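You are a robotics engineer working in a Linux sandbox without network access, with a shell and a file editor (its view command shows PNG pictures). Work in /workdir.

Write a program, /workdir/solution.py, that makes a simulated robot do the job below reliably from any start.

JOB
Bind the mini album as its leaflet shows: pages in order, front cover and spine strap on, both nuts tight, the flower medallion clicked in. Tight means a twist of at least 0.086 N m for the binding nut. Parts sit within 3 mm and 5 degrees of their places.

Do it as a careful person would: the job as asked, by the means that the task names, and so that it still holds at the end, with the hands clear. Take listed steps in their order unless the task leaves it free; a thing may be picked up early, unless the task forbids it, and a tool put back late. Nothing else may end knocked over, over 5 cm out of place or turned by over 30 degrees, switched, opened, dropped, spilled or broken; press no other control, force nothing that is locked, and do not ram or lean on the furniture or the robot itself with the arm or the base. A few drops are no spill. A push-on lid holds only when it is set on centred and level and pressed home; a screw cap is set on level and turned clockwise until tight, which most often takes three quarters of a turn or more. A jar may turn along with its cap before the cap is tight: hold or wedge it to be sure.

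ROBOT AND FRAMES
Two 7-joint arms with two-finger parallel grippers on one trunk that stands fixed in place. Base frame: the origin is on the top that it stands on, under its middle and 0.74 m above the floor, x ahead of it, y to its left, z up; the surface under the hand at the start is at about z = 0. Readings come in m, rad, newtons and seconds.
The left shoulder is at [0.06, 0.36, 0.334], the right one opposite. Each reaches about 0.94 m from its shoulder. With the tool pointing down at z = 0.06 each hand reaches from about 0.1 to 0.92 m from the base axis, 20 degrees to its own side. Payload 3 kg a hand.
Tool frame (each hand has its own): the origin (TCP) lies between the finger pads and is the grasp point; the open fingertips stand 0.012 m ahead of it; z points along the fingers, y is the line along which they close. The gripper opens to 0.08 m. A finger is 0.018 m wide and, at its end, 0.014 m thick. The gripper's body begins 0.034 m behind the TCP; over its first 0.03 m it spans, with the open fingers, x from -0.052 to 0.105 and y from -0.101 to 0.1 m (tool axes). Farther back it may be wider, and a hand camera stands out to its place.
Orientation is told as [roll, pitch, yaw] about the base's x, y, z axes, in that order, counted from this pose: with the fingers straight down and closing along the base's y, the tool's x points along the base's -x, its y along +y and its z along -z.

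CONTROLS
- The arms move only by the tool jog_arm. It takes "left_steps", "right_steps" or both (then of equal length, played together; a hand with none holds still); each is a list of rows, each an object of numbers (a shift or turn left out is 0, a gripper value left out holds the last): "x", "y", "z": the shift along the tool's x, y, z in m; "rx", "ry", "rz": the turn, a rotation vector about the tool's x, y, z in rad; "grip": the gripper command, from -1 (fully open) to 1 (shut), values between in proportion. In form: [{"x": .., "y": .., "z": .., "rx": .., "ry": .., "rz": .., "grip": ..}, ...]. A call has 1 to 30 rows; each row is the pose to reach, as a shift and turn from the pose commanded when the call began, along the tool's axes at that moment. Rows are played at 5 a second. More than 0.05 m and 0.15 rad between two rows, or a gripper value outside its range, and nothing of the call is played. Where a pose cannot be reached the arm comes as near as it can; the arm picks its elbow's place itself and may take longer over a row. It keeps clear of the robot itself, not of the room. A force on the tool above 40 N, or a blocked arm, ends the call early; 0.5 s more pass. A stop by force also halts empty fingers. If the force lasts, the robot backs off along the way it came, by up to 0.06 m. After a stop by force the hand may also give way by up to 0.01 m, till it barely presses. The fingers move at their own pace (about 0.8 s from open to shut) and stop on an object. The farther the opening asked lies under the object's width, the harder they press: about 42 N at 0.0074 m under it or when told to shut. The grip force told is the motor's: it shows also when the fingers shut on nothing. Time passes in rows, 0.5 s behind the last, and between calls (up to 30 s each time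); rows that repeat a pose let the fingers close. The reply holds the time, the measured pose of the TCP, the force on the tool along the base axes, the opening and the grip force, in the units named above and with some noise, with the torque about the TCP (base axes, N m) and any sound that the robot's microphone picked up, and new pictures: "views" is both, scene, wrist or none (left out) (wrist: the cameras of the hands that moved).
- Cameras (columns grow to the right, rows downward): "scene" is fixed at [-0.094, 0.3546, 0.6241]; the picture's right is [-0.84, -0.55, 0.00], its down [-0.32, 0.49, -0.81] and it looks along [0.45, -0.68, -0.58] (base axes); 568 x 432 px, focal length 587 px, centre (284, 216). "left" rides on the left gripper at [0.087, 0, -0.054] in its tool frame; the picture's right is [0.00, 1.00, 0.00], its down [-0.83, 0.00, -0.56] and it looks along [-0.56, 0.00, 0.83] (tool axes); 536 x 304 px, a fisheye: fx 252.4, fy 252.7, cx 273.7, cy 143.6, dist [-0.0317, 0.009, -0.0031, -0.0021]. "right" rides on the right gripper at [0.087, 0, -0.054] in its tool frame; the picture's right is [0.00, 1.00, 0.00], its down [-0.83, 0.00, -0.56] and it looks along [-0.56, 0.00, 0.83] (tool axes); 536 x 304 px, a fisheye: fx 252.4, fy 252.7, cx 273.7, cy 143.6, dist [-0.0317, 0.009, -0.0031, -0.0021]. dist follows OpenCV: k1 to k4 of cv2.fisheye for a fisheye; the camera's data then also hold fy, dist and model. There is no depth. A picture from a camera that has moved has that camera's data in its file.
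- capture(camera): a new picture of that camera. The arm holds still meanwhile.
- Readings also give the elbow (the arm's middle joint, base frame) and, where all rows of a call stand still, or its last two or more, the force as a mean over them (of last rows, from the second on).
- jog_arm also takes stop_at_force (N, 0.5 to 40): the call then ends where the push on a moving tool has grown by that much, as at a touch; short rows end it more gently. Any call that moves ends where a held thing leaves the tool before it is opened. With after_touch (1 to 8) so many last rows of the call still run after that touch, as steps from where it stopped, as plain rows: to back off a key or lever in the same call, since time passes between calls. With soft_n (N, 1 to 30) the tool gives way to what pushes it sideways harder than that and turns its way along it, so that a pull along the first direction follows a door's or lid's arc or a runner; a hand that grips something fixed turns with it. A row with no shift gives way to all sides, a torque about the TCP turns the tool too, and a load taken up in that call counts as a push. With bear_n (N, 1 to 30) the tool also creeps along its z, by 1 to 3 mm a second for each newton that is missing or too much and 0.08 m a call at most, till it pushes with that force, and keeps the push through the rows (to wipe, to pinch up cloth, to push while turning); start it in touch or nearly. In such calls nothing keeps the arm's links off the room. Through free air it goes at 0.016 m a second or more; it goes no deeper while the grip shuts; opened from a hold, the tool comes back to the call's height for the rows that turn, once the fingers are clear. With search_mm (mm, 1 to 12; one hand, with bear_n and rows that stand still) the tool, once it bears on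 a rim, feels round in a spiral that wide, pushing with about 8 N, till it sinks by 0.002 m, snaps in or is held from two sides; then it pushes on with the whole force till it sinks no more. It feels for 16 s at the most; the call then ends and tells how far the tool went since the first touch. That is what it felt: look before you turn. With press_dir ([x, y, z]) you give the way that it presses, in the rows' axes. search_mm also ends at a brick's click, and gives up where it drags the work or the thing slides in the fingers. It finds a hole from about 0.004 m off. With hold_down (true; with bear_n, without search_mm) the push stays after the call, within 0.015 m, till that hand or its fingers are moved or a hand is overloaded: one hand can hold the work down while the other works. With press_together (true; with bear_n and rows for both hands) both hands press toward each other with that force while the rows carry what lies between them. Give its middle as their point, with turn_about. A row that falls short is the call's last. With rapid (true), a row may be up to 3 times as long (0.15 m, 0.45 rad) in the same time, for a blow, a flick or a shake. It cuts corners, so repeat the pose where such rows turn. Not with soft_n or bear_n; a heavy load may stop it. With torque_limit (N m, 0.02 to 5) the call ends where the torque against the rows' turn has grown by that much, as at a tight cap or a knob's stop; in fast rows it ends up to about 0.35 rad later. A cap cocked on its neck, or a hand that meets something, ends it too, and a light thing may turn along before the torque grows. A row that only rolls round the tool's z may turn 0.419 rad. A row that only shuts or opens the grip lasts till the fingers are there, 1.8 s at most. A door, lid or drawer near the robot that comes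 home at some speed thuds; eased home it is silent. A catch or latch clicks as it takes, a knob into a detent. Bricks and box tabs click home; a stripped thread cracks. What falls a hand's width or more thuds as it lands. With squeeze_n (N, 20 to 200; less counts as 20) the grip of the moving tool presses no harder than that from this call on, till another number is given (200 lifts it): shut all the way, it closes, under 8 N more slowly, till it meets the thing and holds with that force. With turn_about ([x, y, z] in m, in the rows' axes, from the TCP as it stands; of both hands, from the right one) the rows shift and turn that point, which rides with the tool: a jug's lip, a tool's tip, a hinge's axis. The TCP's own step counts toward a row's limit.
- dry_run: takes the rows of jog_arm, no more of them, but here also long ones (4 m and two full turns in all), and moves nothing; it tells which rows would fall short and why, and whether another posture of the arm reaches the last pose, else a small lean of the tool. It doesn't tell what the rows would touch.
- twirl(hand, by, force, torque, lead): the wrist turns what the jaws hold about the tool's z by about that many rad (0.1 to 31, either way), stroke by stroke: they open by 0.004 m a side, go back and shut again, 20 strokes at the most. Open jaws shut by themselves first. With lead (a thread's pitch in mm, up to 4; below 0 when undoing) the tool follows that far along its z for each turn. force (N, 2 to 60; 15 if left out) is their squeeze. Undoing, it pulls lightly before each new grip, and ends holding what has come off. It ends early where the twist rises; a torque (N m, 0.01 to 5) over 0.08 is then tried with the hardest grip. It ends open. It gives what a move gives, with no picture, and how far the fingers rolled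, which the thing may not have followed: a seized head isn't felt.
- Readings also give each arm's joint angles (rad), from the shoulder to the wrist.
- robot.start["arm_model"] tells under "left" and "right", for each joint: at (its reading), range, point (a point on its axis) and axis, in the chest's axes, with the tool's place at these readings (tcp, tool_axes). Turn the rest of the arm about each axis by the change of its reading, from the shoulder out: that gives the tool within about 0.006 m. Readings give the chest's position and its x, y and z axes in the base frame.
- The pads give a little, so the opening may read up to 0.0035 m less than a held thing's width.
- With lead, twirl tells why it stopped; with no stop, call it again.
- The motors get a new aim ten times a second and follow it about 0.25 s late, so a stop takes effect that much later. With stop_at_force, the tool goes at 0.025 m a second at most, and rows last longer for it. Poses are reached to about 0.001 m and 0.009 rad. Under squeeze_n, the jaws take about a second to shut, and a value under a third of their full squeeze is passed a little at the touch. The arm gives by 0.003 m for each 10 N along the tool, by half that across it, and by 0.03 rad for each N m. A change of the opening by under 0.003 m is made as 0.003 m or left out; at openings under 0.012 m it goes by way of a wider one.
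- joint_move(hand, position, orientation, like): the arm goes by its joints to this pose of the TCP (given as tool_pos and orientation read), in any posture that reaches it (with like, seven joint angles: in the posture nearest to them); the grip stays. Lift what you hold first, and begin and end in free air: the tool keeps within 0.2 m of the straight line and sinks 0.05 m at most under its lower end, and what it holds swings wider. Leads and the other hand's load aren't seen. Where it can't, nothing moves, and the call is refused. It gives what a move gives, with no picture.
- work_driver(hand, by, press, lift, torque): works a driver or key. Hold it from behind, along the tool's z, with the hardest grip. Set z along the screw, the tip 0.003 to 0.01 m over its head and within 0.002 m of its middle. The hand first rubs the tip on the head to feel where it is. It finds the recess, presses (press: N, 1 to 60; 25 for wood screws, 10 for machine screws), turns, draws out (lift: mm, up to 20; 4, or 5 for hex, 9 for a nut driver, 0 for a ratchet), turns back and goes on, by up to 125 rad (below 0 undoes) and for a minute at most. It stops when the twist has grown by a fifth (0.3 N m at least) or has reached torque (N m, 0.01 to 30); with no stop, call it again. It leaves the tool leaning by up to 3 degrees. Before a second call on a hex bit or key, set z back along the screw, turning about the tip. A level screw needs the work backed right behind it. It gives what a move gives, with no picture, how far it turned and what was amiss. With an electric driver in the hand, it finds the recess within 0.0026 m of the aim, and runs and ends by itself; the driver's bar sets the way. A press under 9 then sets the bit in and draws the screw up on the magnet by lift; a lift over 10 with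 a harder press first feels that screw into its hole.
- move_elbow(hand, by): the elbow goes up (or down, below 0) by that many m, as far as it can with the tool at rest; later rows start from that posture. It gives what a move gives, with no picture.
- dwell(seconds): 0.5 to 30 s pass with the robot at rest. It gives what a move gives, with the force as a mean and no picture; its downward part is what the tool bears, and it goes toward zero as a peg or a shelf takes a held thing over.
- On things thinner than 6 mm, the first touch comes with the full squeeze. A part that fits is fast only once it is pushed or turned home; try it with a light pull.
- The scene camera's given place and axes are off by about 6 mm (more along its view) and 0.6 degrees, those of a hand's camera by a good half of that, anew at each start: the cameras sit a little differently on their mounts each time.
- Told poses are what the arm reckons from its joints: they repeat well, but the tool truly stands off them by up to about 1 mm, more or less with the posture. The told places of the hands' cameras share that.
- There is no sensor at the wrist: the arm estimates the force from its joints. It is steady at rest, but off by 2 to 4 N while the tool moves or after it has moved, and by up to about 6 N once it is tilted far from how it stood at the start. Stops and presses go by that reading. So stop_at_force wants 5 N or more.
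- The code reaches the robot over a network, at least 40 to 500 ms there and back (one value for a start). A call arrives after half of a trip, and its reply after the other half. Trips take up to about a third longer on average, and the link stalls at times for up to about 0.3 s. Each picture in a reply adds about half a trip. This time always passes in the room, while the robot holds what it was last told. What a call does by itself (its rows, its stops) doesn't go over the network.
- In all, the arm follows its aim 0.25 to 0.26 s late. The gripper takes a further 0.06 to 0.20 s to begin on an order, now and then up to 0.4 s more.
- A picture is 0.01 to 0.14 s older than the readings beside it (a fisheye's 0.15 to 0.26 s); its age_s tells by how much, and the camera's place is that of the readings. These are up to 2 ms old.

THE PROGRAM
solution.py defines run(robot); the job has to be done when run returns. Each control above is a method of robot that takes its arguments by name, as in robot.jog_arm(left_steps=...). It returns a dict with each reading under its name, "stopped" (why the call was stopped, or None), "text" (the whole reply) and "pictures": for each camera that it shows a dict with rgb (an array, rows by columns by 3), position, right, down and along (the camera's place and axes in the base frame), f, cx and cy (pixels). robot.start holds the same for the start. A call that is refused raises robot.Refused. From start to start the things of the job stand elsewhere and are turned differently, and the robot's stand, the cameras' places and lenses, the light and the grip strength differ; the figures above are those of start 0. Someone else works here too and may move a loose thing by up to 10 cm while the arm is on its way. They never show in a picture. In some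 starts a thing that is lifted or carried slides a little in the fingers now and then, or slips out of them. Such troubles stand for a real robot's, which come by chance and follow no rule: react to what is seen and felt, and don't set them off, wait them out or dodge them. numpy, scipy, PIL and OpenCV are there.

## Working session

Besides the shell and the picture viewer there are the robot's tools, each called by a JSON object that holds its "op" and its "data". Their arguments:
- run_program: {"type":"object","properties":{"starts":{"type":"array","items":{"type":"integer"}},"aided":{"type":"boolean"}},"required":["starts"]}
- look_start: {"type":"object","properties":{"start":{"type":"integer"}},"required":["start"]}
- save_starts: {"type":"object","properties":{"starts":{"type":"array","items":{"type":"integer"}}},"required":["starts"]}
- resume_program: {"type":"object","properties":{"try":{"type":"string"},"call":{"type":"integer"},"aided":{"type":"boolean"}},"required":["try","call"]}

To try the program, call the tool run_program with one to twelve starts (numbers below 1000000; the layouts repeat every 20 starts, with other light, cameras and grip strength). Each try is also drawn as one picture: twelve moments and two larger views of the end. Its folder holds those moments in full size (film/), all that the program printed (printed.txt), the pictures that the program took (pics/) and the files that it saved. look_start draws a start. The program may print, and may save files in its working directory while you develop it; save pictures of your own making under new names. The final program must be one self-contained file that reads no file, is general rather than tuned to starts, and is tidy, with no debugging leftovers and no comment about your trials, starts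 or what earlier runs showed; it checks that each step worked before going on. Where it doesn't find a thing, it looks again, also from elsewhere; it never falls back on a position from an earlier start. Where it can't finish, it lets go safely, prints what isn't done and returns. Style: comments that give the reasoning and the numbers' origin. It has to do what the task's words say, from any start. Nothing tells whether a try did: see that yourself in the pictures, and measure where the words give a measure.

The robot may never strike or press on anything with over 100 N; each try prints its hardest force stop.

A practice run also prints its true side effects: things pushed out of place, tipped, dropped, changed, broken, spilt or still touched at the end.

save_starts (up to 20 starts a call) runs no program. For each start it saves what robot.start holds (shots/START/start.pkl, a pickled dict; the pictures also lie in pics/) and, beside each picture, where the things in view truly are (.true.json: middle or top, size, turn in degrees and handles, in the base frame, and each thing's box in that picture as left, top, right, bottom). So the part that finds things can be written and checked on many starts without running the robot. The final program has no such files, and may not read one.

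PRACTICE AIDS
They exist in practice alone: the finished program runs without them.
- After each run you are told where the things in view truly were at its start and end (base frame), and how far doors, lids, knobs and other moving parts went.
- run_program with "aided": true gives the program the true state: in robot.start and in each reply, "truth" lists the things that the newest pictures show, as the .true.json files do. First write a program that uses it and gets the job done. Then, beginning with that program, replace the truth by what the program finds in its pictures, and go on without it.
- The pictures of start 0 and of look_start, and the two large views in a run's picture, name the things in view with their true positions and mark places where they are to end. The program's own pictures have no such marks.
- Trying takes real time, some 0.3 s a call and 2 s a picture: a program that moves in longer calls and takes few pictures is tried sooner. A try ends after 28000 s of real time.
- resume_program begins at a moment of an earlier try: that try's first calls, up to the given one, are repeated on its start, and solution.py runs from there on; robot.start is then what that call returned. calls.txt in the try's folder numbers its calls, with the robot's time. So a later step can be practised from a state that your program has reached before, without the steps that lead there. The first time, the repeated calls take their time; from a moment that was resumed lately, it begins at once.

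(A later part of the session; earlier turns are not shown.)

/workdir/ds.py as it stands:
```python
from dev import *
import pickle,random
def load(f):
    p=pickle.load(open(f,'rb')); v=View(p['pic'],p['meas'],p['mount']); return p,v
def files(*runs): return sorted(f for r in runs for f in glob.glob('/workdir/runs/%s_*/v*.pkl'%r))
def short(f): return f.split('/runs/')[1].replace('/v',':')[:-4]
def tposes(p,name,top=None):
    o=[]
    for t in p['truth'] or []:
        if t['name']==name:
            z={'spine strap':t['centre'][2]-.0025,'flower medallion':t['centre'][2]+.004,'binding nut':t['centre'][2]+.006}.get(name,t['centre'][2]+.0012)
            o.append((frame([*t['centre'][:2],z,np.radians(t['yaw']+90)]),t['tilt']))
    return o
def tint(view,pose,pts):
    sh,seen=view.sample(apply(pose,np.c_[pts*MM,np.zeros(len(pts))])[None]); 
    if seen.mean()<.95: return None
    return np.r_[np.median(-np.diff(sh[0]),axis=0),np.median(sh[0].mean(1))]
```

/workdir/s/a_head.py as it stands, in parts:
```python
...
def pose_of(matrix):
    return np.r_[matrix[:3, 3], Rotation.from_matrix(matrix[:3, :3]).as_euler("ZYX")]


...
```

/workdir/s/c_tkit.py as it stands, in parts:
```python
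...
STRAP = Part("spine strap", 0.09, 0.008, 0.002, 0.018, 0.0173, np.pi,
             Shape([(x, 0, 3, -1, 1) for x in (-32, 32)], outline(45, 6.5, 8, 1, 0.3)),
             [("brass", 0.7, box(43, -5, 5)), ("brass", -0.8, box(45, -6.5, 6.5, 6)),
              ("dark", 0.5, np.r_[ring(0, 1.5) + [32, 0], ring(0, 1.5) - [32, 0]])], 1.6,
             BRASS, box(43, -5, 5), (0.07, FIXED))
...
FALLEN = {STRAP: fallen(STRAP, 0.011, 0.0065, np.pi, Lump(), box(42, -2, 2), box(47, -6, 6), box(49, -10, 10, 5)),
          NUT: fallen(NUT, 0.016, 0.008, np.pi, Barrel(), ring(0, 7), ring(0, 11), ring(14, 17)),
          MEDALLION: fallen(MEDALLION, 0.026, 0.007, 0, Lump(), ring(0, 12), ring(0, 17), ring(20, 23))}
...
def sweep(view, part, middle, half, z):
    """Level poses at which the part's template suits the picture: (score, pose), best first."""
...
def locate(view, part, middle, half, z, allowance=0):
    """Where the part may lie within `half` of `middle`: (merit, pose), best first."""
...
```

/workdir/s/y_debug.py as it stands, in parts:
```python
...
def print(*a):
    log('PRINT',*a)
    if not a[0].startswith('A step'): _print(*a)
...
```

```bash
cd /workdir && ls runs | tail -2 && grep -E "PRINT|STATE|seen|PICKED|^shut|Trace|Error|JOG False" runs/054_start109/log.txt | cut -c1-190 | head -120
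```

```text
053_start109
054_start109
shut [179.6, 61.9, 30.6, 2.0, -2.0, -3.0] 0.0248 15.8 [0.7, -0.7, 0.6]
STATE flower medallion [244.0, -109.0, 22.0] -177.0 0
  seen 1
shut [240.8, -102.3, 30.3, -1065.0, -398.0, -4.0] 0.025 15.8 [1.0, -0.1, -0.1]
STATE flower medallion [245.0, -109.0, 29.0] -151.0 90
  seen 0
shut [241.3, -102.2, 30.6, -1065.0, -396.0, 0.0] 0.0251 15.8 [-0.7, -0.4, 0.5]
STATE flower medallion [248.0, -114.0, 22.0] -124.0 180
  seen 0
shut [240.7, -102.2, 30.8, -1068.0, -401.0, 0.0] 0.0248 16.4 [0.9, -1.2, 1.2]
STATE flower medallion [235.0, -91.0, 22.0] -125.0 180
  seen 0
shut [241.3, -102.6, 30.2, -1063.0, -401.0, -7.0] 0.0 7.4 [2.2, -1.4, 0.5]
shut [235.2, -83.5, 28.2, -16.0, -4.0, -3.0] 0.0251 15.7 [0.9, 0.5, 0.5]
STATE flower medallion [246.0, -106.0, 22.0] -161.0 180
  seen 0
shut [242.0, -102.1, 30.6, -1075.0, -398.0, 7.0] 0.0251 16.4 [1.2, -0.6, 0.2]
STATE flower medallion [230.0, -86.0, 22.0] -152.0 180
  seen 0
shut [241.2, -102.2, 30.4, -1063.0, -400.0, 9.0] 0.0 4.0 [0.5, 0.7, 0.8]
PRINT the flower medallion had fallen over
  JOG False row 2 (left hand): the force on the tool changed by as much [230.0, -86.8, 33.3, -26.4, -4.0, 0.0] [230.2, -87.5, 36.3, -21.0, 2.0, 2.0] [0.8, 1.3, 2.6] []
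PRINT the fingers have no room round the fallen flower medallion
shut [228.8, -84.5, 32.2, -1068.0, -2.0, 4.0] 0.0244 16.7 [1.0, 0.1, -0.6]
  JOG False row 4 (left hand): the force on the tool changed by as much [246.0, -108.7, 27.7, -1069.4, -1.0, 6.0] [245.5, -108.8, 31.9, -1068.0, -4.0, 3.0] [-0.2, 0.0, 0.8] []
STATE flower medallion [246.0, -110.0, 22.0] -155.0 180
  seen 0
shut [242.4, -101.7, 30.1, -1072.0, -396.0, -7.0] 0.0246 15.9 [0.2, 0.0, 0.4]
STATE flower medallion [251.0, -107.0, 29.0] -150.0 90
  seen 1
PRINT the flower medallion had fallen over
PRINT the flower medallion is not to be found
PRINT the flower medallion is not to be found
PRINT the flower medallion is not to be found
PRINT the flower medallion is not to be found
shut [201.8, 105.3, 33.4, 2679.0, -253.0, 2.0] 0.0072 19.8 [0.8, 0.7, 1.1]
  JOG False  [248.8, -105.9, 65.0, 0.0, 0.0, 0.0] [240.8, -103.1, 64.5, 4.0, 143.0, 40.0] [1.0, 1.1, 0.5] []
STATE spine strap [278.0, -93.0, 5.0] -12.0 0
  JOG False row 2 (left hand): the force on the tool changed by as much [278.7, -92.2, 19.8, -1780.4, 4.0, 2.0] [278.4, -92.2, 27.4, -1782.0, -2.0, -3.0] [1.8, 0.3, 1.3] []
PRINT the fingers have no room round the spine strap
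STATE spine strap [278.0, -93.0, 5.0] -12.0 0
  JOG False row 2 (left hand): the force on the tool changed by as much [278.5, -92.5, 25.3, -1783.6, 3.0, 2.0] [278.8, -92.2, 27.6, -1780.0, 4.0, 5.0] [0.6, 0.9, 1.8] []
  JOG False row 7 (left hand): the force on the tool changed by as much [278.1, -92.8, 5.5, -0.0, 0.0, 0.0] [277.7, -93.7, 21.1, 0.0, 2.0, -2.0] [0.7, -0.2, 0.6] []
PRINT the fingers have no room round the spine strap
STATE spine strap [296.0, -106.0, 5.0] -12.0 0
shut [296.7, -105.5, 15.8, -1776.0, -5.0, -4.0] 0.007 20.2 [1.2, 0.3, 1.2]
PICKED
shut [296.1, -107.6, 15.2, -1784.0, -3.0, 7.0] 0.0072 18.9 [1.1, 0.1, 0.8]
  JOG False  [248.6, -106.0, 65.0, -0.0, 0.0, 0.0] [240.4, -104.2, 65.5, 0.0, 138.0, 45.0] [1.7, -0.6, 0.8] []
STATE spine strap [283.0, -171.0, 5.0] 148.0 110
  JOG False row 4 (left hand): the force on the tool changed by as much [264.5, -198.4, 14.1, -2140.4, -2.0, -3.0] [264.3, -198.1, 19.7, -2140.0, -2.0, 8.0] [0.9, 1.4, 0.6] []
PRINT the fingers have no room round the fallen spine strap
STATE spine strap [283.0, -171.0, 5.0] 148.0 110
shut [286.7, -163.7, 19.6, -2124.0, -1.0, 0.0] 0.0081 18.9 [2.2, 1.7, 4.7]
PICKED
```

```bash
cd /workdir && ls -l --time-style=full-iso runs/054_start109 | head -8; tail -3 runs/054_start109/calls.txt; tail -5 runs/054_start109/log.txt | cut -c1-200; cat runs/054_start109/printed.txt | tail -5; grep -n "not to be found\|^  v" runs/054_start109/log.txt | awk '/PRINT/{print last; print} {last=substr($0,1,30)}'; echo; grep -h "^shut" runs/04[578]*/log.txt | awk '{print $8}' | awk '$1>0.005 && $1<0.012' | sort | uniq -c
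```

```text
total 225116
-rw-r--r-- 1 agent agent   54611 1970-01-01 00:00:00.000000000 +0000 calls.txt
drwxr-xr-x 2 agent agent    4096 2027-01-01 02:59:00.082862318 +0000 film
-rw-r--r-- 1 agent agent 1242345 1970-01-01 00:00:00.000000000 +0000 film.png
-rw-r--r-- 1 agent agent   85531 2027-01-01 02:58:04.621012601 +0000 log.txt
drwxr-xr-x 2 agent agent   36864 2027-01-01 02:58:02.256832020 +0000 pics
-rw-r--r-- 1 agent agent       0 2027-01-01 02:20:01.267763201 +0000 printed.txt
-rw-r--r-- 1 agent agent  102920 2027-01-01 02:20:00.984125348 +0000 solution.py
2592 3596.9 s jog_arm
2593 3598.3 s jog_arm
2594 3599.6 s jog_arm
close_in spine strap ('left', [3141.6, 0.0], [286.5, -163.7, 4.5, 1010.3, -0.0, -0.0], ('T', [283.0, -171.0, 5.0], -2129, 110, [-2.0, 13.0]))
shut [286.7, -163.7, 19.6, -2124.0, -1.0, 0.0] 0.0081 18.9 [2.2, 1.7, 4.7]
  v520 t3587 left [286.7, -163.7, 19.6, -2124.0, -1.0, 0.0] q3 0.02 open 0.0081 F [2.1, 1.4, 4.7] Mz -0.18 g 18.5
see_load spine strap held [0.2, 0.9, -15.2, 0.0, 1.0, 0.0] at [287.3, -164.3, 4.4, -2124.0, 0.0, 0.0] share 0.72 ('T', [282.0, -171.0, 6.0], -2129, 96, [-1.0, 13.0])
PICKED
256:  v156 t1232 left [248.8, 
259:PRINT the flower medallion is not to be found
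361:  v200 t1446 left [248.8, 
364:PRINT the flower medallion is not to be found
487:  v252 t1712 left [249.0, 
490:PRINT the flower medallion is not to be found
614:  v304 t1978 left [248.9, 
617:PRINT the flower medallion is not to be found

      1 0.0068
      3 0.0069
     10 0.007
      5 0.0071
      8 0.0072
      4 0.0073
      3 0.0074
```

```bash
cd /workdir && grep -n -B3 "STATE flower" runs/054_start109/log.txt | grep -E "  v[0-9]|STATE" | cut -c1-70; cat crop.py show.py
```

```text
10-  v062 t598 left [250.8, -104.9, 64.7, 2.0, -2.0, -3.0] q3 -0.33 op
12-  v063 t616 left [241.3, -102.7, 70.6, -1063.0, -2.0, -3.0] q3 -0.1
13:STATE flower medallion [244.0, -109.0, 22.0] -177.0 0
16-  v064 t638 left [241.3, -102.0, 70.9, -1064.0, 2.0, -3.0] q3 -0.07
17:STATE flower medallion [245.0, -109.0, 29.0] -151.0 90
20-  v065 t660 left [241.2, -102.5, 70.2, -1066.0, -2.0, 0.0] q3 -0.03
21:STATE flower medallion [248.0, -114.0, 22.0] -124.0 180
24-  v066 t683 left [241.8, -102.3, 70.8, -1065.0, 4.0, 2.0] q3 0.04 o
25:STATE flower medallion [235.0, -91.0, 22.0] -125.0 180
46-  v074 t743 left [251.4, -104.7, 64.5, -16.0, -4.0, -3.0] q3 -0.42 
48-  v075 t761 left [241.7, -102.4, 70.6, -1070.0, -3.0, 0.0] q3 -0.22
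49:STATE flower medallion [246.0, -106.0, 22.0] -161.0 180
52-  v076 t783 left [241.7, -102.2, 70.4, -1068.0, 2.0, 2.0] q3 -0.23 
53:STATE flower medallion [230.0, -86.0, 22.0] -152.0 180
98-  v093 t901 left [242.1, -102.4, 70.6, -1077.0, -4.0, 3.0] q3 -0.11
99:STATE flower medallion [246.0, -110.0, 22.0] -155.0 180
102-  v094 t923 left [241.8, -102.2, 70.3, -1077.0, 2.0, 2.0] q3 -0.03
103:STATE flower medallion [251.0, -107.0, 29.0] -150.0 90
"""crop.py NAME TILTMIN RUNS... : crops round a part in close pictures, one per landing"""
from ds import *
import sys
name,tmin,tmax=sys.argv[1],float(sys.argv[2]),float(sys.argv[3]); per=int(sys.argv[4]); ims=[]; seen={}
for f in files(*sys.argv[5:]):
    p,v=load(f)
    if p['meas'][2]>.13 or p['load']: continue
    for t in p['truth'] or []:
        if t['name']==name and tmin<=t['tilt']<=tmax and gap(t['centre'],p['meas'])<.07:
            key=(f.split('/')[-2],round(t['centre'][0],2),round(t['centre'][1],2))
            if seen.get(key,0)>=per: continue
            u=v.project(np.array(t['centre'])); h=75 if 'strap' in name else 38
            if not(h/2<u[0]<536-h/2 and h/2<u[1]<230): continue
            seen[key]=seen.get(key,0)+1
            im=cv2.getRectSubPix(p['pic']['rgb'][...,::-1].copy(),(2*h,2*h),tuple(map(float,u))); im=cv2.resize(im,(228,228),interpolation=cv2.INTER_CUBIC)
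            cv2.putText(im,short(f)[9:]+' %d'%t['tilt'],(3,12),0,.42,(255,255,255),1); ims.append(im)
print(len(ims)); ims=ims[:30]
while len(ims)%6: ims.append(ims[0]*0)
cv2.imwrite('/tmp/%s.png'%name.split()[1],np.vstack([np.hstack(ims[i:i+6]) for i in range(0,len(ims),6)]))
import pickle,cv2,numpy as np,sys
ims=[]
for a in sys.argv[1:]:
    d,v=a.split(':'); p=pickle.load(open('/workdir/runs/%s/v%s.pkl'%(d,v),'rb')); im=p['pic']['rgb'][...,::-1].copy()
    cv2.putText(im,a[4:],(5,15),0,.5,(255,255,255),1); ims.append(im)
while len(ims)%2: ims.append(ims[0]*0)
cv2.imwrite('/tmp/o.png',cv2.resize(np.vstack([np.hstack(ims[i:i+2]) for i in range(0,len(ims),2)]),None,fx=1.3,fy=1.3,interpolation=cv2.INTER_CUBIC))
```

```bash
cd /workdir && sed -n '617,$p' runs/054_start109/log.txt | grep -E "^  v|PRINT|STATE|close_in|drag" | awk '/^  v/{t=$2; n++; next} {print t, n, substr($0,1,150); n=0}' | head -70; python show.py 054_start109:064 054_start109:065 054_start109:094 054_start109:063
```

```text
  PRINT the flower medallion is not to be found
t1993 2 close_in spine strap ('left', [0.0, -250.0], [201.6, 105.8, 17.9, 2686.9, -0.0, -0.0], ('T', [202.0, 106.0, 21.0], -454, 0, [16.0, 25.0]))
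t2046 3 STATE spine strap [278.0, -93.0, 5.0] -12.0 0
t2069 3 close_in spine strap ('left', [0.0, 0.0], [278.3, -92.2, 2.4, -1781.5, 0.0, -0.0], ('T', [278.0, -93.0, 5.0], 1361, 0, [0.0, 9.0]))
t2069 0 PRINT the fingers have no room round the spine strap
t2085 1 STATE spine strap [278.0, -93.0, 5.0] -12.0 0
t2095 2 close_in spine strap ('left', [0.0, 0.0], [278.1, -92.8, 1.5, -1781.8, -0.0, 0.0], ('T', [278.0, -93.0, 5.0], 1361, 0, [0.0, 9.0]))
t2111 1 drag spine strap [278.1, -92.8, 1.5, -1781.8, -0.0, 0.0] [295.9, -106.1, 2.0, -1778.6, 0.0, 0.0]
t2111 0 PRINT the fingers have no room round the spine strap
t2126 1 STATE spine strap [296.0, -106.0, 5.0] -12.0 0
t2136 2 close_in spine strap ('left', [0.0, 0.0], [296.0, -105.8, 2.0, -1777.1, -0.0, -0.0], ('T', [296.0, -106.0, 5.0], 1361, 0, [0.0, 9.0]))
t2170 3 close_in spine strap ('left', [0.0, 0.0], [296.3, -107.2, 1.4, -1783.6, -0.0, 0.0], ('T', [297.0, -107.0, 5.0], 1361, 0, [0.0, 9.0]))
t2215 3 STATE spine strap [283.0, -171.0, 5.0] 148.0 110
t2252 5 close_in spine strap False
t2286 6 close_in fallen spine strap False
t2314 4 close_in spine strap False
t2337 4 close_in fallen spine strap False
t2370 4 close_in spine strap False
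t2394 4 close_in fallen spine strap False
t2430 5 close_in spine strap False
t2472 8 close_in fallen spine strap False
t2516 5 close_in spine strap False
t2537 4 close_in fallen spine strap False
t2616 9 close_in spine strap False
t2638 4 close_in fallen spine strap False
t2662 4 close_in spine strap False
t2682 4 close_in fallen spine strap False
t2725 5 close_in spine strap False
t2745 4 close_in fallen spine strap False
t2772 4 close_in spine strap False
t2792 4 close_in fallen spine strap False
t2867 7 close_in spine strap False
t2888 4 close_in fallen spine strap False
t2914 4 close_in spine strap False
t2930 3 close_in fallen spine strap ('left', [3141.6, 0.0], [264.5, -198.2, 7.5, 1000.0, 0.0, 0.0], ('T', [283.0, -171.0, 5.0], -2129, 110, [-2.0, 13.0]))
t2930 0 PRINT the fingers have no room round the fallen spine strap
t2948 1 STATE spine strap [283.0, -171.0, 5.0] 148.0 110
t2976 4 close_in spine strap False
t2997 4 close_in fallen spine strap False
t3031 5 close_in spine strap False
t3072 8 close_in fallen spine strap False
t3111 5 close_in spine strap False
t3131 4 close_in fallen spine strap False
t3157 4 close_in spine strap False
t3179 4 close_in fallen spine strap False
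t3250 7 close_in spine strap False
t3272 4 close_in fallen spine strap False
t3327 6 close_in spine strap False
t3347 4 close_in fallen spine strap False
t3390 5 close_in spine strap False
t3410 4 close_in fallen spine strap False
t3470 6 close_in spine strap False
t3490 4 close_in fallen spine strap False
t3527 4 close_in spine strap False
t3545 3 close_in fallen spine strap False
t3574 3 close_in spine strap ('left', [3141.6, 0.0], [286.5, -163.7, 4.5, 1010.3, -0.0, -0.0], ('T', [283.0, -171.0, 5.0], -2129, 110, [-2.0, 13.0]))
```

View /tmp/o.png

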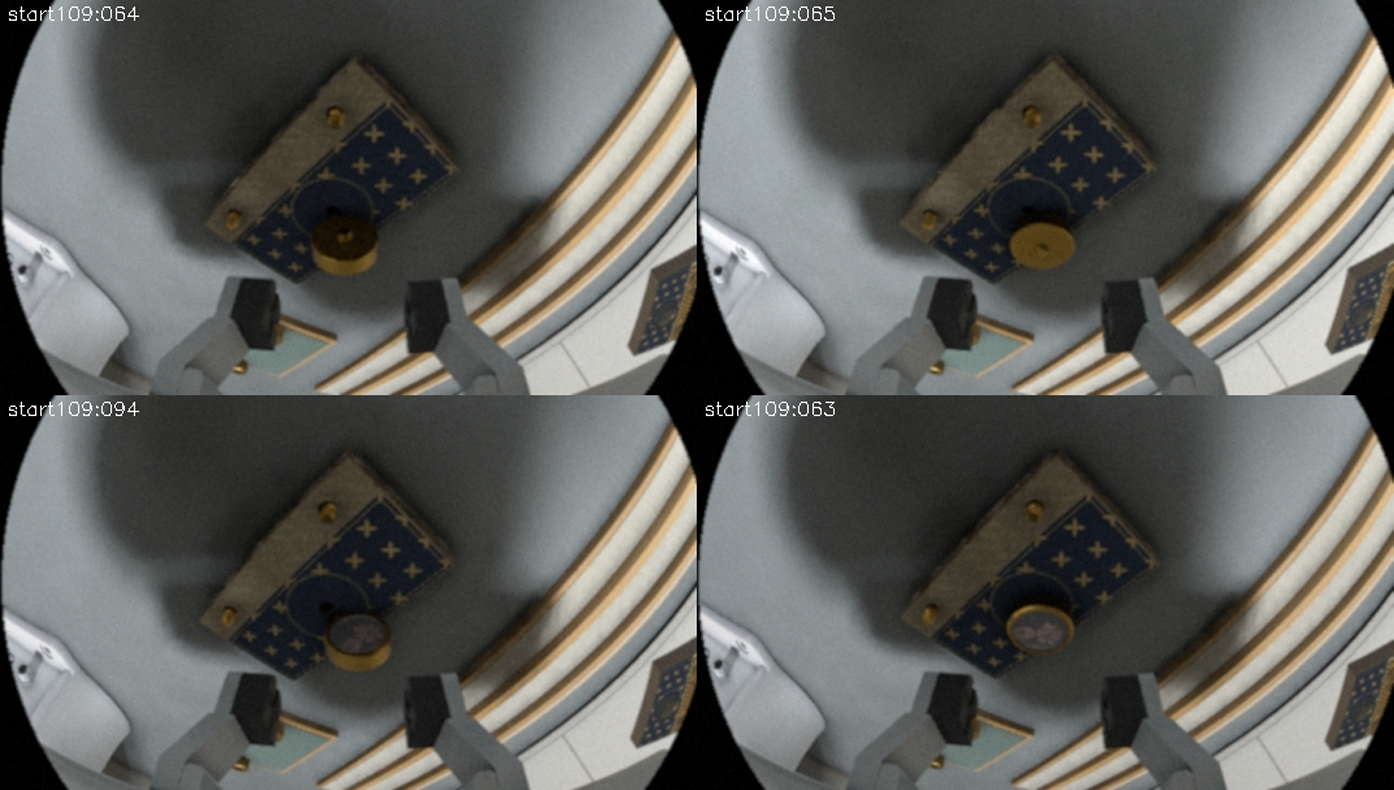

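```bash
cd /workdir && grep -E "^  v[0-9]+ t(22[0-9][0-9]|29[0-4][0-9]|35[5-7][0-9]) " runs/054_start109/log.txt | cut -c1-80; cat ds.py t54.py
```

```text
  v325 t2215 right [248.2, -105.6, 64.8, 0.0, 0.0, 0.0] q3 0.05 open 0.08 F [0.2
  v326 t2227 left [255.0, -113.2, 70.5, -1859.0, 3.0, -2.0] q3 0.05 open 0.0221 
  v327 t2234 left [282.6, -175.6, 65.2, -2053.0, 4.0, -4.0] q3 0.06 open 0.0221 
  v328 t2241 left [327.2, -198.7, 65.1, -2053.0, 4.0, -4.0] q3 0.06 open 0.0221 
  v329 t2248 left [238.6, -152.6, 65.1, -2051.0, 4.0, 0.0] q3 0.09 open 0.0221 F
  v330 t2252 left [282.2, -175.4, 114.7, -2051.0, 4.0, 0.0] q3 0.07 open 0.0221 
  v331 t2260 left [255.4, -113.3, 64.9, -1859.0, 3.0, -2.0] q3 0.05 open 0.0251 
  v332 t2265 left [303.5, -127.5, 65.4, -1859.0, 3.0, -2.0] q3 0.05 open 0.0251 
  v333 t2270 left [207.9, -99.3, 65.1, -1859.0, 3.0, -2.0] q3 0.05 open 0.0251 F
  v334 t2275 left [276.4, -159.0, 65.0, -2063.0, 5.0, -2.0] q3 0.09 open 0.0251 
  v335 t2280 left [320.0, -183.0, 64.9, -2063.0, 5.0, -2.0] q3 0.08 open 0.0251 
  v336 t2286 left [232.0, -135.6, 65.0, -2061.0, 2.0, -2.0] q3 0.09 open 0.0251 
  v337 t2293 left [379.2, -270.9, 71.7, -32.0, 0.0, -2.0] q3 -0.29 open 0.0221 F
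  v425 t2900 left [311.8, -213.9, 64.9, -2063.0, 0.0, -2.0] q3 0.03 open 0.0218 
  v426 t2907 left [224.0, -167.1, 65.2, -2063.0, 0.0, -2.0] q3 0.02 open 0.0218 
  v427 t2914 left [267.8, -190.4, 114.6, -2063.0, 0.0, -2.0] q3 0.03 open 0.0218
  v428 t2920 left [267.6, -190.8, 65.3, -2063.0, 0.0, -2.0] q3 0.04 open 0.025 F
  v429 t2925 left [311.8, -213.8, 65.3, -2063.0, 0.0, -2.0] q3 0.01 open 0.025 F
  v430 t2930 left [224.3, -166.5, 65.0, -2063.0, 0.0, -2.0] q3 0.04 open 0.025 F
  v431 t2948 left [249.1, -105.7, 65.6, 2.0, 9.0, 5.0] q3 -0.38 open 0.025 F [1.
  v517 t3560 left [279.9, -171.2, 64.8, -2140.0, -2.0, 0.0] q3 0.05 open 0.022 F
  v518 t3567 left [322.3, -198.1, 65.0, -2140.0, -2.0, 0.0] q3 0.05 open 0.022 F
  v519 t3574 left [238.2, -144.0, 65.3, -2140.0, -2.0, 0.0] q3 0.05 open 0.022 F
from dev import *
import pickle,random
def load(f):
    p=pickle.load(open(f,'rb')); v=View(p['pic'],p['meas'],p['mount']); return p,v
def files(*runs): return sorted(f for r in runs for f in glob.glob('/workdir/runs/%s_*/v*.pkl'%r))
def short(f): return f.split('/runs/')[1].replace('/v',':')[:-4]
def tposes(p,name,top=None):
    o=[]
    for t in p['truth'] or []:
        if t['name']==name:
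            z={'spine strap':t['centre'][2]-.0025,'flower medallion':t['centre'][2]+.004,'binding nut':t['centre'][2]+.006}.get(name,t['centre'][2]+.0012)
            o.append((frame([*t['centre'][:2],z,np.radians(t['yaw']+90)]),t['tilt']))
    return o
def tint(view,pose,pts):
    sh,seen=view.sample(apply(pose,np.c_[pts*MM,np.zeros(len(pts))])[None]); 
    if seen.mean()<.95: return None
    return np.r_[np.median(-np.diff(sh[0]),axis=0),np.median(sh[0].mean(1))]
from ds import *
import sys
K={'binding nut':NUT,'flower medallion':MEDALLION,'spine strap':STRAP}
G={}
for f in files(*sys.argv[1:]):
    p,v=load(f)
    if p['meas'][2]>.13 or p['load']: continue
    for t in p['truth'] or []:
        if (t['name']=='binding nut' and 60<t['tilt']<120 or t['name'] in('flower medallion','spine strap') and t['tilt']>60) and gap(t['centre'],p['meas'])<.07:
            u=v.project(np.array(t['centre']))
            if 20<u[0]<516 and 20<u[1]<230: G.setdefault((t['name'],f.split('/')[-2],round(t['centre'][0],2),round(t['centre'][1],2)),[]).append((f,v,t))
for k,l in sorted(G.items()):
    P=FALLEN[K[k[0]]]
    for (f,v,t),(f2,v2,t2) in list(zip(l,l[1:]))[:4]:
        if gap(v.place,v2.place)<.03: continue
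        o=short(f)[9:]+' '+k[0][:6]+' %d'%t['tilt']; T=frame([*t['centre'],np.radians(t['yaw']+90)]); ss=[]
        for w in (v,v2):
            L=locate(w,P,T[:2,3],(.15,.15),.008)
            near=[x for x in L if apart(x[1],T)<.015]
            o+=' ['+' '.join('%.2f%s'%(m,'*'*(apart(x,T)<.015)) for m,x in L)+']'
            if near: ss.append((w,near[0][1]))
        if len(ss)==2:
            R=Lookout.measure(P,ss)
            if R is not None: d=pose_of(np.linalg.inv(T)@R); o+=' %s yaw %3d'%(np.round(d[:3]*1e3,1),np.degrees(wrap(2*d[3])/2))
            else: o+=' NONE'
        print(o)
```

```bash
cd /workdir && python show.py 054_start109:327 054_start109:328 054_start109:334 054_start109:335 054_start109:336 054_start109:517; cat dev.py | head -30; cat > t56.py <<'X'
from ds import *
for n in (326,327,328,329,331,332,333,334,335,336,428,429,430,517,518,519):
    p,v=load('runs/054_start109/v%03d.pkl'%n)
    o=[]
    for P in (FALLEN[STRAP],STRAP):
        o.append([(round(float(s),2),np.round(pose_of(x)[[0,1,3]]*1e3).astype(int).tolist()) for s,x in sweep(v,P,(.283,-.171),(.15,.15),P.thickness)[:2]])
    print(n,o,[round(m,2) for m,_ in locate(v,STRAP,(.283,-.171),(.15,.15),.002)])
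X
python t56.py
```

```text
from tools import *
import os,re
for f in sorted(glob.glob('/workdir/s/[a-g]_*.py')): exec(open(f).read())
RUNS=sorted(glob.glob('/workdir/runs/015_*')+glob.glob('/workdir/runs/02[01]_*'))
NAMES=['green','purple','navy','yellow','red']
def TT(d):
    T=json.load(open(d+'/T.json')); o={}
    P=sorted(T['album page']+T['album front cover'],key=lambda t:-t['centre'][1])
    def f(t,z): return frame([t['centre'][0],t['centre'][1],z,np.radians(t['yaw']+90)])
    for n,t in zip(NAMES,P): o[n]=[f(t,.019 if n=='navy' else .0184)]
    o['back']=[f(T['album back cover'][0],.0027)]
    o['nut']=[f(t,.020) for t in T.get('binding nut',[])]
    o['strap']=[f(T['spine strap'][0],.018)]
    o['medallion']=[f(t,t['centre'][2]+.007) for t in T['flower medallion'][:1]]
    return o
def views(d,pat='.*'):
    for f in sorted(glob.glob(d+'/*.pkl')):
        n=os.path.basename(f)[:-4]
        if re.fullmatch(pat,n): yield n,pk(d,n)
def rgb8(sh): return np.clip(np.exp(sh)-12,0,255).astype(np.uint8)

def V(p,m=np.zeros(6)): return View(p['pic'],p.get('meas',p.get('cmd')),m)
np.set_printoptions(precision=2,suppress=True,linewidth=170)
def PV(d,n):
    p=pk(d,n); return V(p,p['mount'])
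def run_dir(n,s=''): return sorted(glob.glob('/workdir/runs/%03d_*%s'%(n,s)))[0]
326 [[], [(0.88, [283, -174, 1080]), (0.77, [286, -166, 960])]] []
327 [[], [(0.72, [276, -179, 920]), (0.72, [286, -163, 1120])]] []
328 [[], [(0.81, [276, -178, 1000]), (0.81, [283, -167, 1040])]] []
329 [[(0.85, [280, -173, 1000])], [(0.98, [280, -174, 1000]), (0.94, [287, -163, 1040])]] [np.float64(1.64)]
331 [[], [(0.81, [287, -162, 1080]), (0.75, [284, -178, 1160])]] []
332 [[], [(0.65, [248, -227, 1120]), (0.65, [267, -163, 520])]] []
333 [[(0.87, [279, -172, 1080]), (0.72, [272, -187, 1120])], [(0.65, [290, -162, 1200]), (0.63, [241, -224, 2160])]] []
334 [[(0.66, [281, -171, 1040])], [(0.75, [286, -165, 1120]), (0.74, [239, -269, 1360])]] []
335 [[], [(0.76, [280, -172, 1040]), (0.73, [285, -164, 1040])]] []
336 [[(0.88, [278, -173, 1040]), (0.76, [263, -204, 1120])], [(0.91, [280, -175, 1000]), (0.88, [287, -165, 1040])]] [np.float64(1.81), np.float64(1.63)]
428 [[], [(0.81, [287, -162, 1120]), (0.77, [256, -218, 1000])]] []
429 [[], [(0.83, [285, -164, 1000]), (0.81, [280, -172, 1000])]] []
430 [[(0.84, [281, -170, 1000]), (0.78, [263, -203, 1120])], [(0.91, [280, -175, 1000]), (0.78, [273, -186, 960])]] [np.float64(1.61)]
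517 [[], [(0.77, [286, -163, 1120]), (0.72, [229, -278, 1320])]] []
518 [[], [(0.83, [285, -164, 1040]), (0.83, [267, -190, 1040])]] []
519 [[(0.84, [279, -173, 1040]), (0.76, [262, -204, 1120])], [(0.96, [279, -175, 1000]), (0.91, [285, -167, 1000])]] [np.float64(1.66)]
```

View /tmp/o.png

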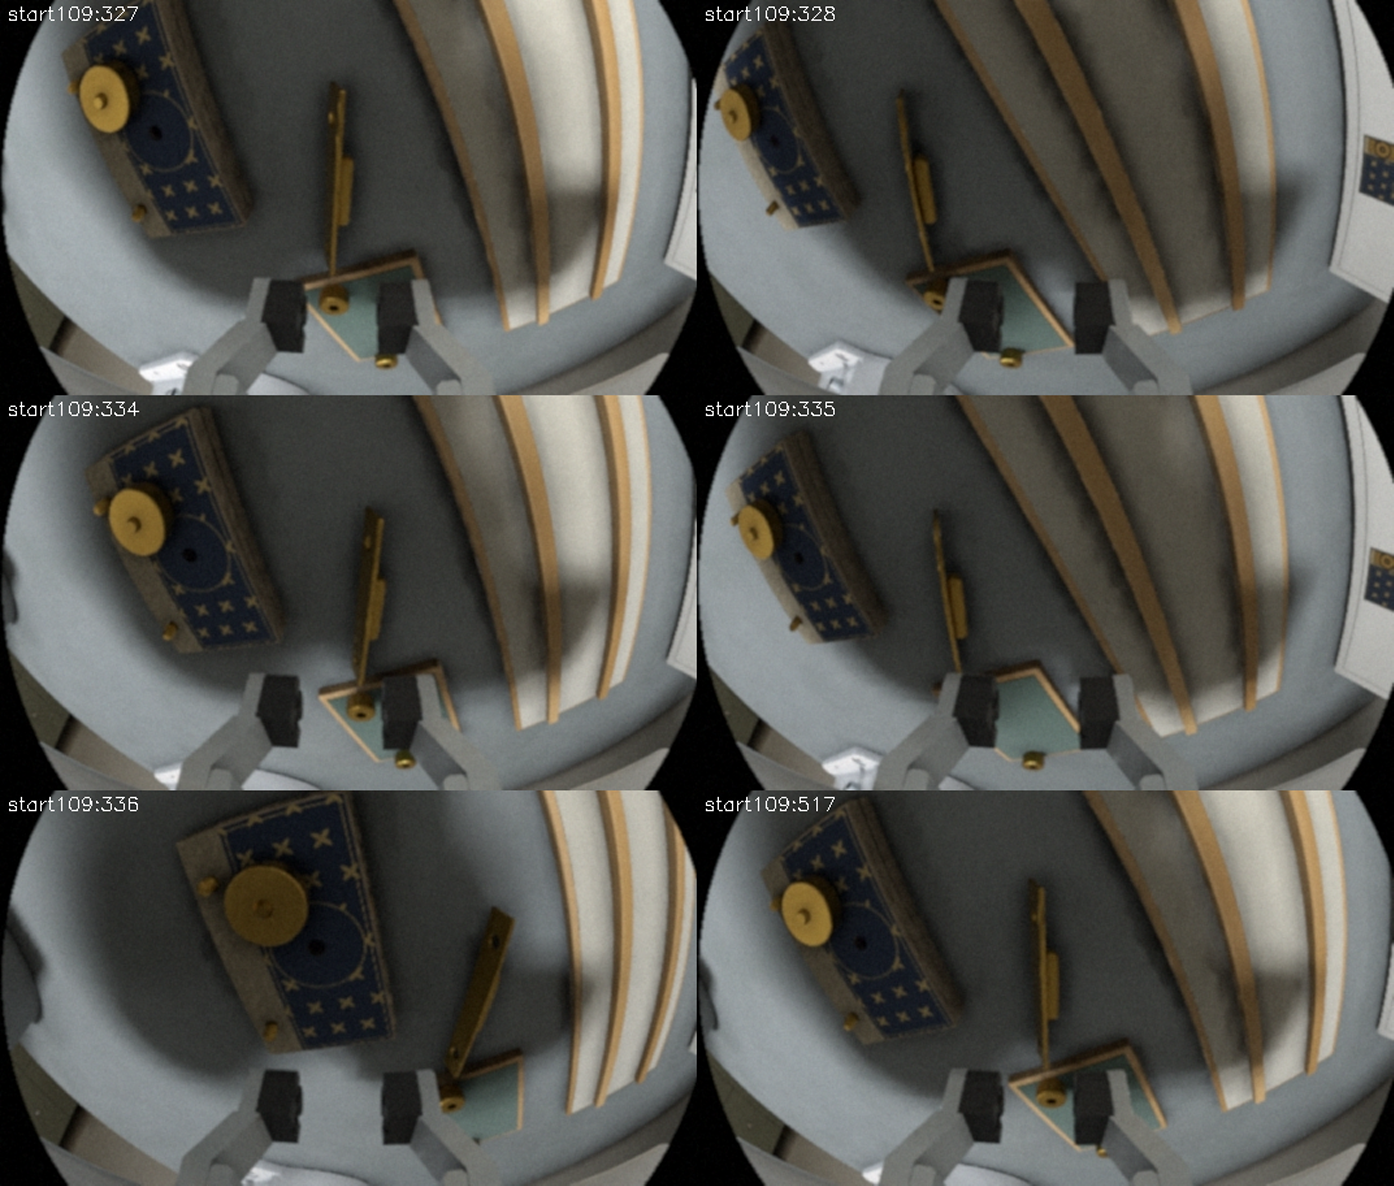

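```bash
cd /workdir && A=""; for s in 202 207 208 209 218 219; do n=$(grep -B12 "no room" runs/049_start$s/log.txt | grep -B1 "^sight" | grep -oE "^  v[0-9]+" | sed -n 1p | tr -d ' v'); m=$(grep -B12 "no room" runs/049_start$s/log.txt | grep -B1 "^sight" | grep -oE "^  v[0-9]+" | tail -1 | tr -d ' v'); A="$A 049_start$s:$n 049_start$s:$m"; done; echo $A; python show.py $A; python -c "
import cv2;i=cv2.imread('/tmp/o.png');cv2.imwrite('/tmp/o.png',cv2.resize(i,None,fx=.72,fy=.72,interpolation=cv2.INTER_AREA))"
```

```text
049_start202:034 049_start202:055 049_start207:056 049_start207:080 049_start208:047 049_start208:072 049_start209:028 049_start209:050 049_start218:017 049_start218:038 049_start219:016 049_start219:097
```

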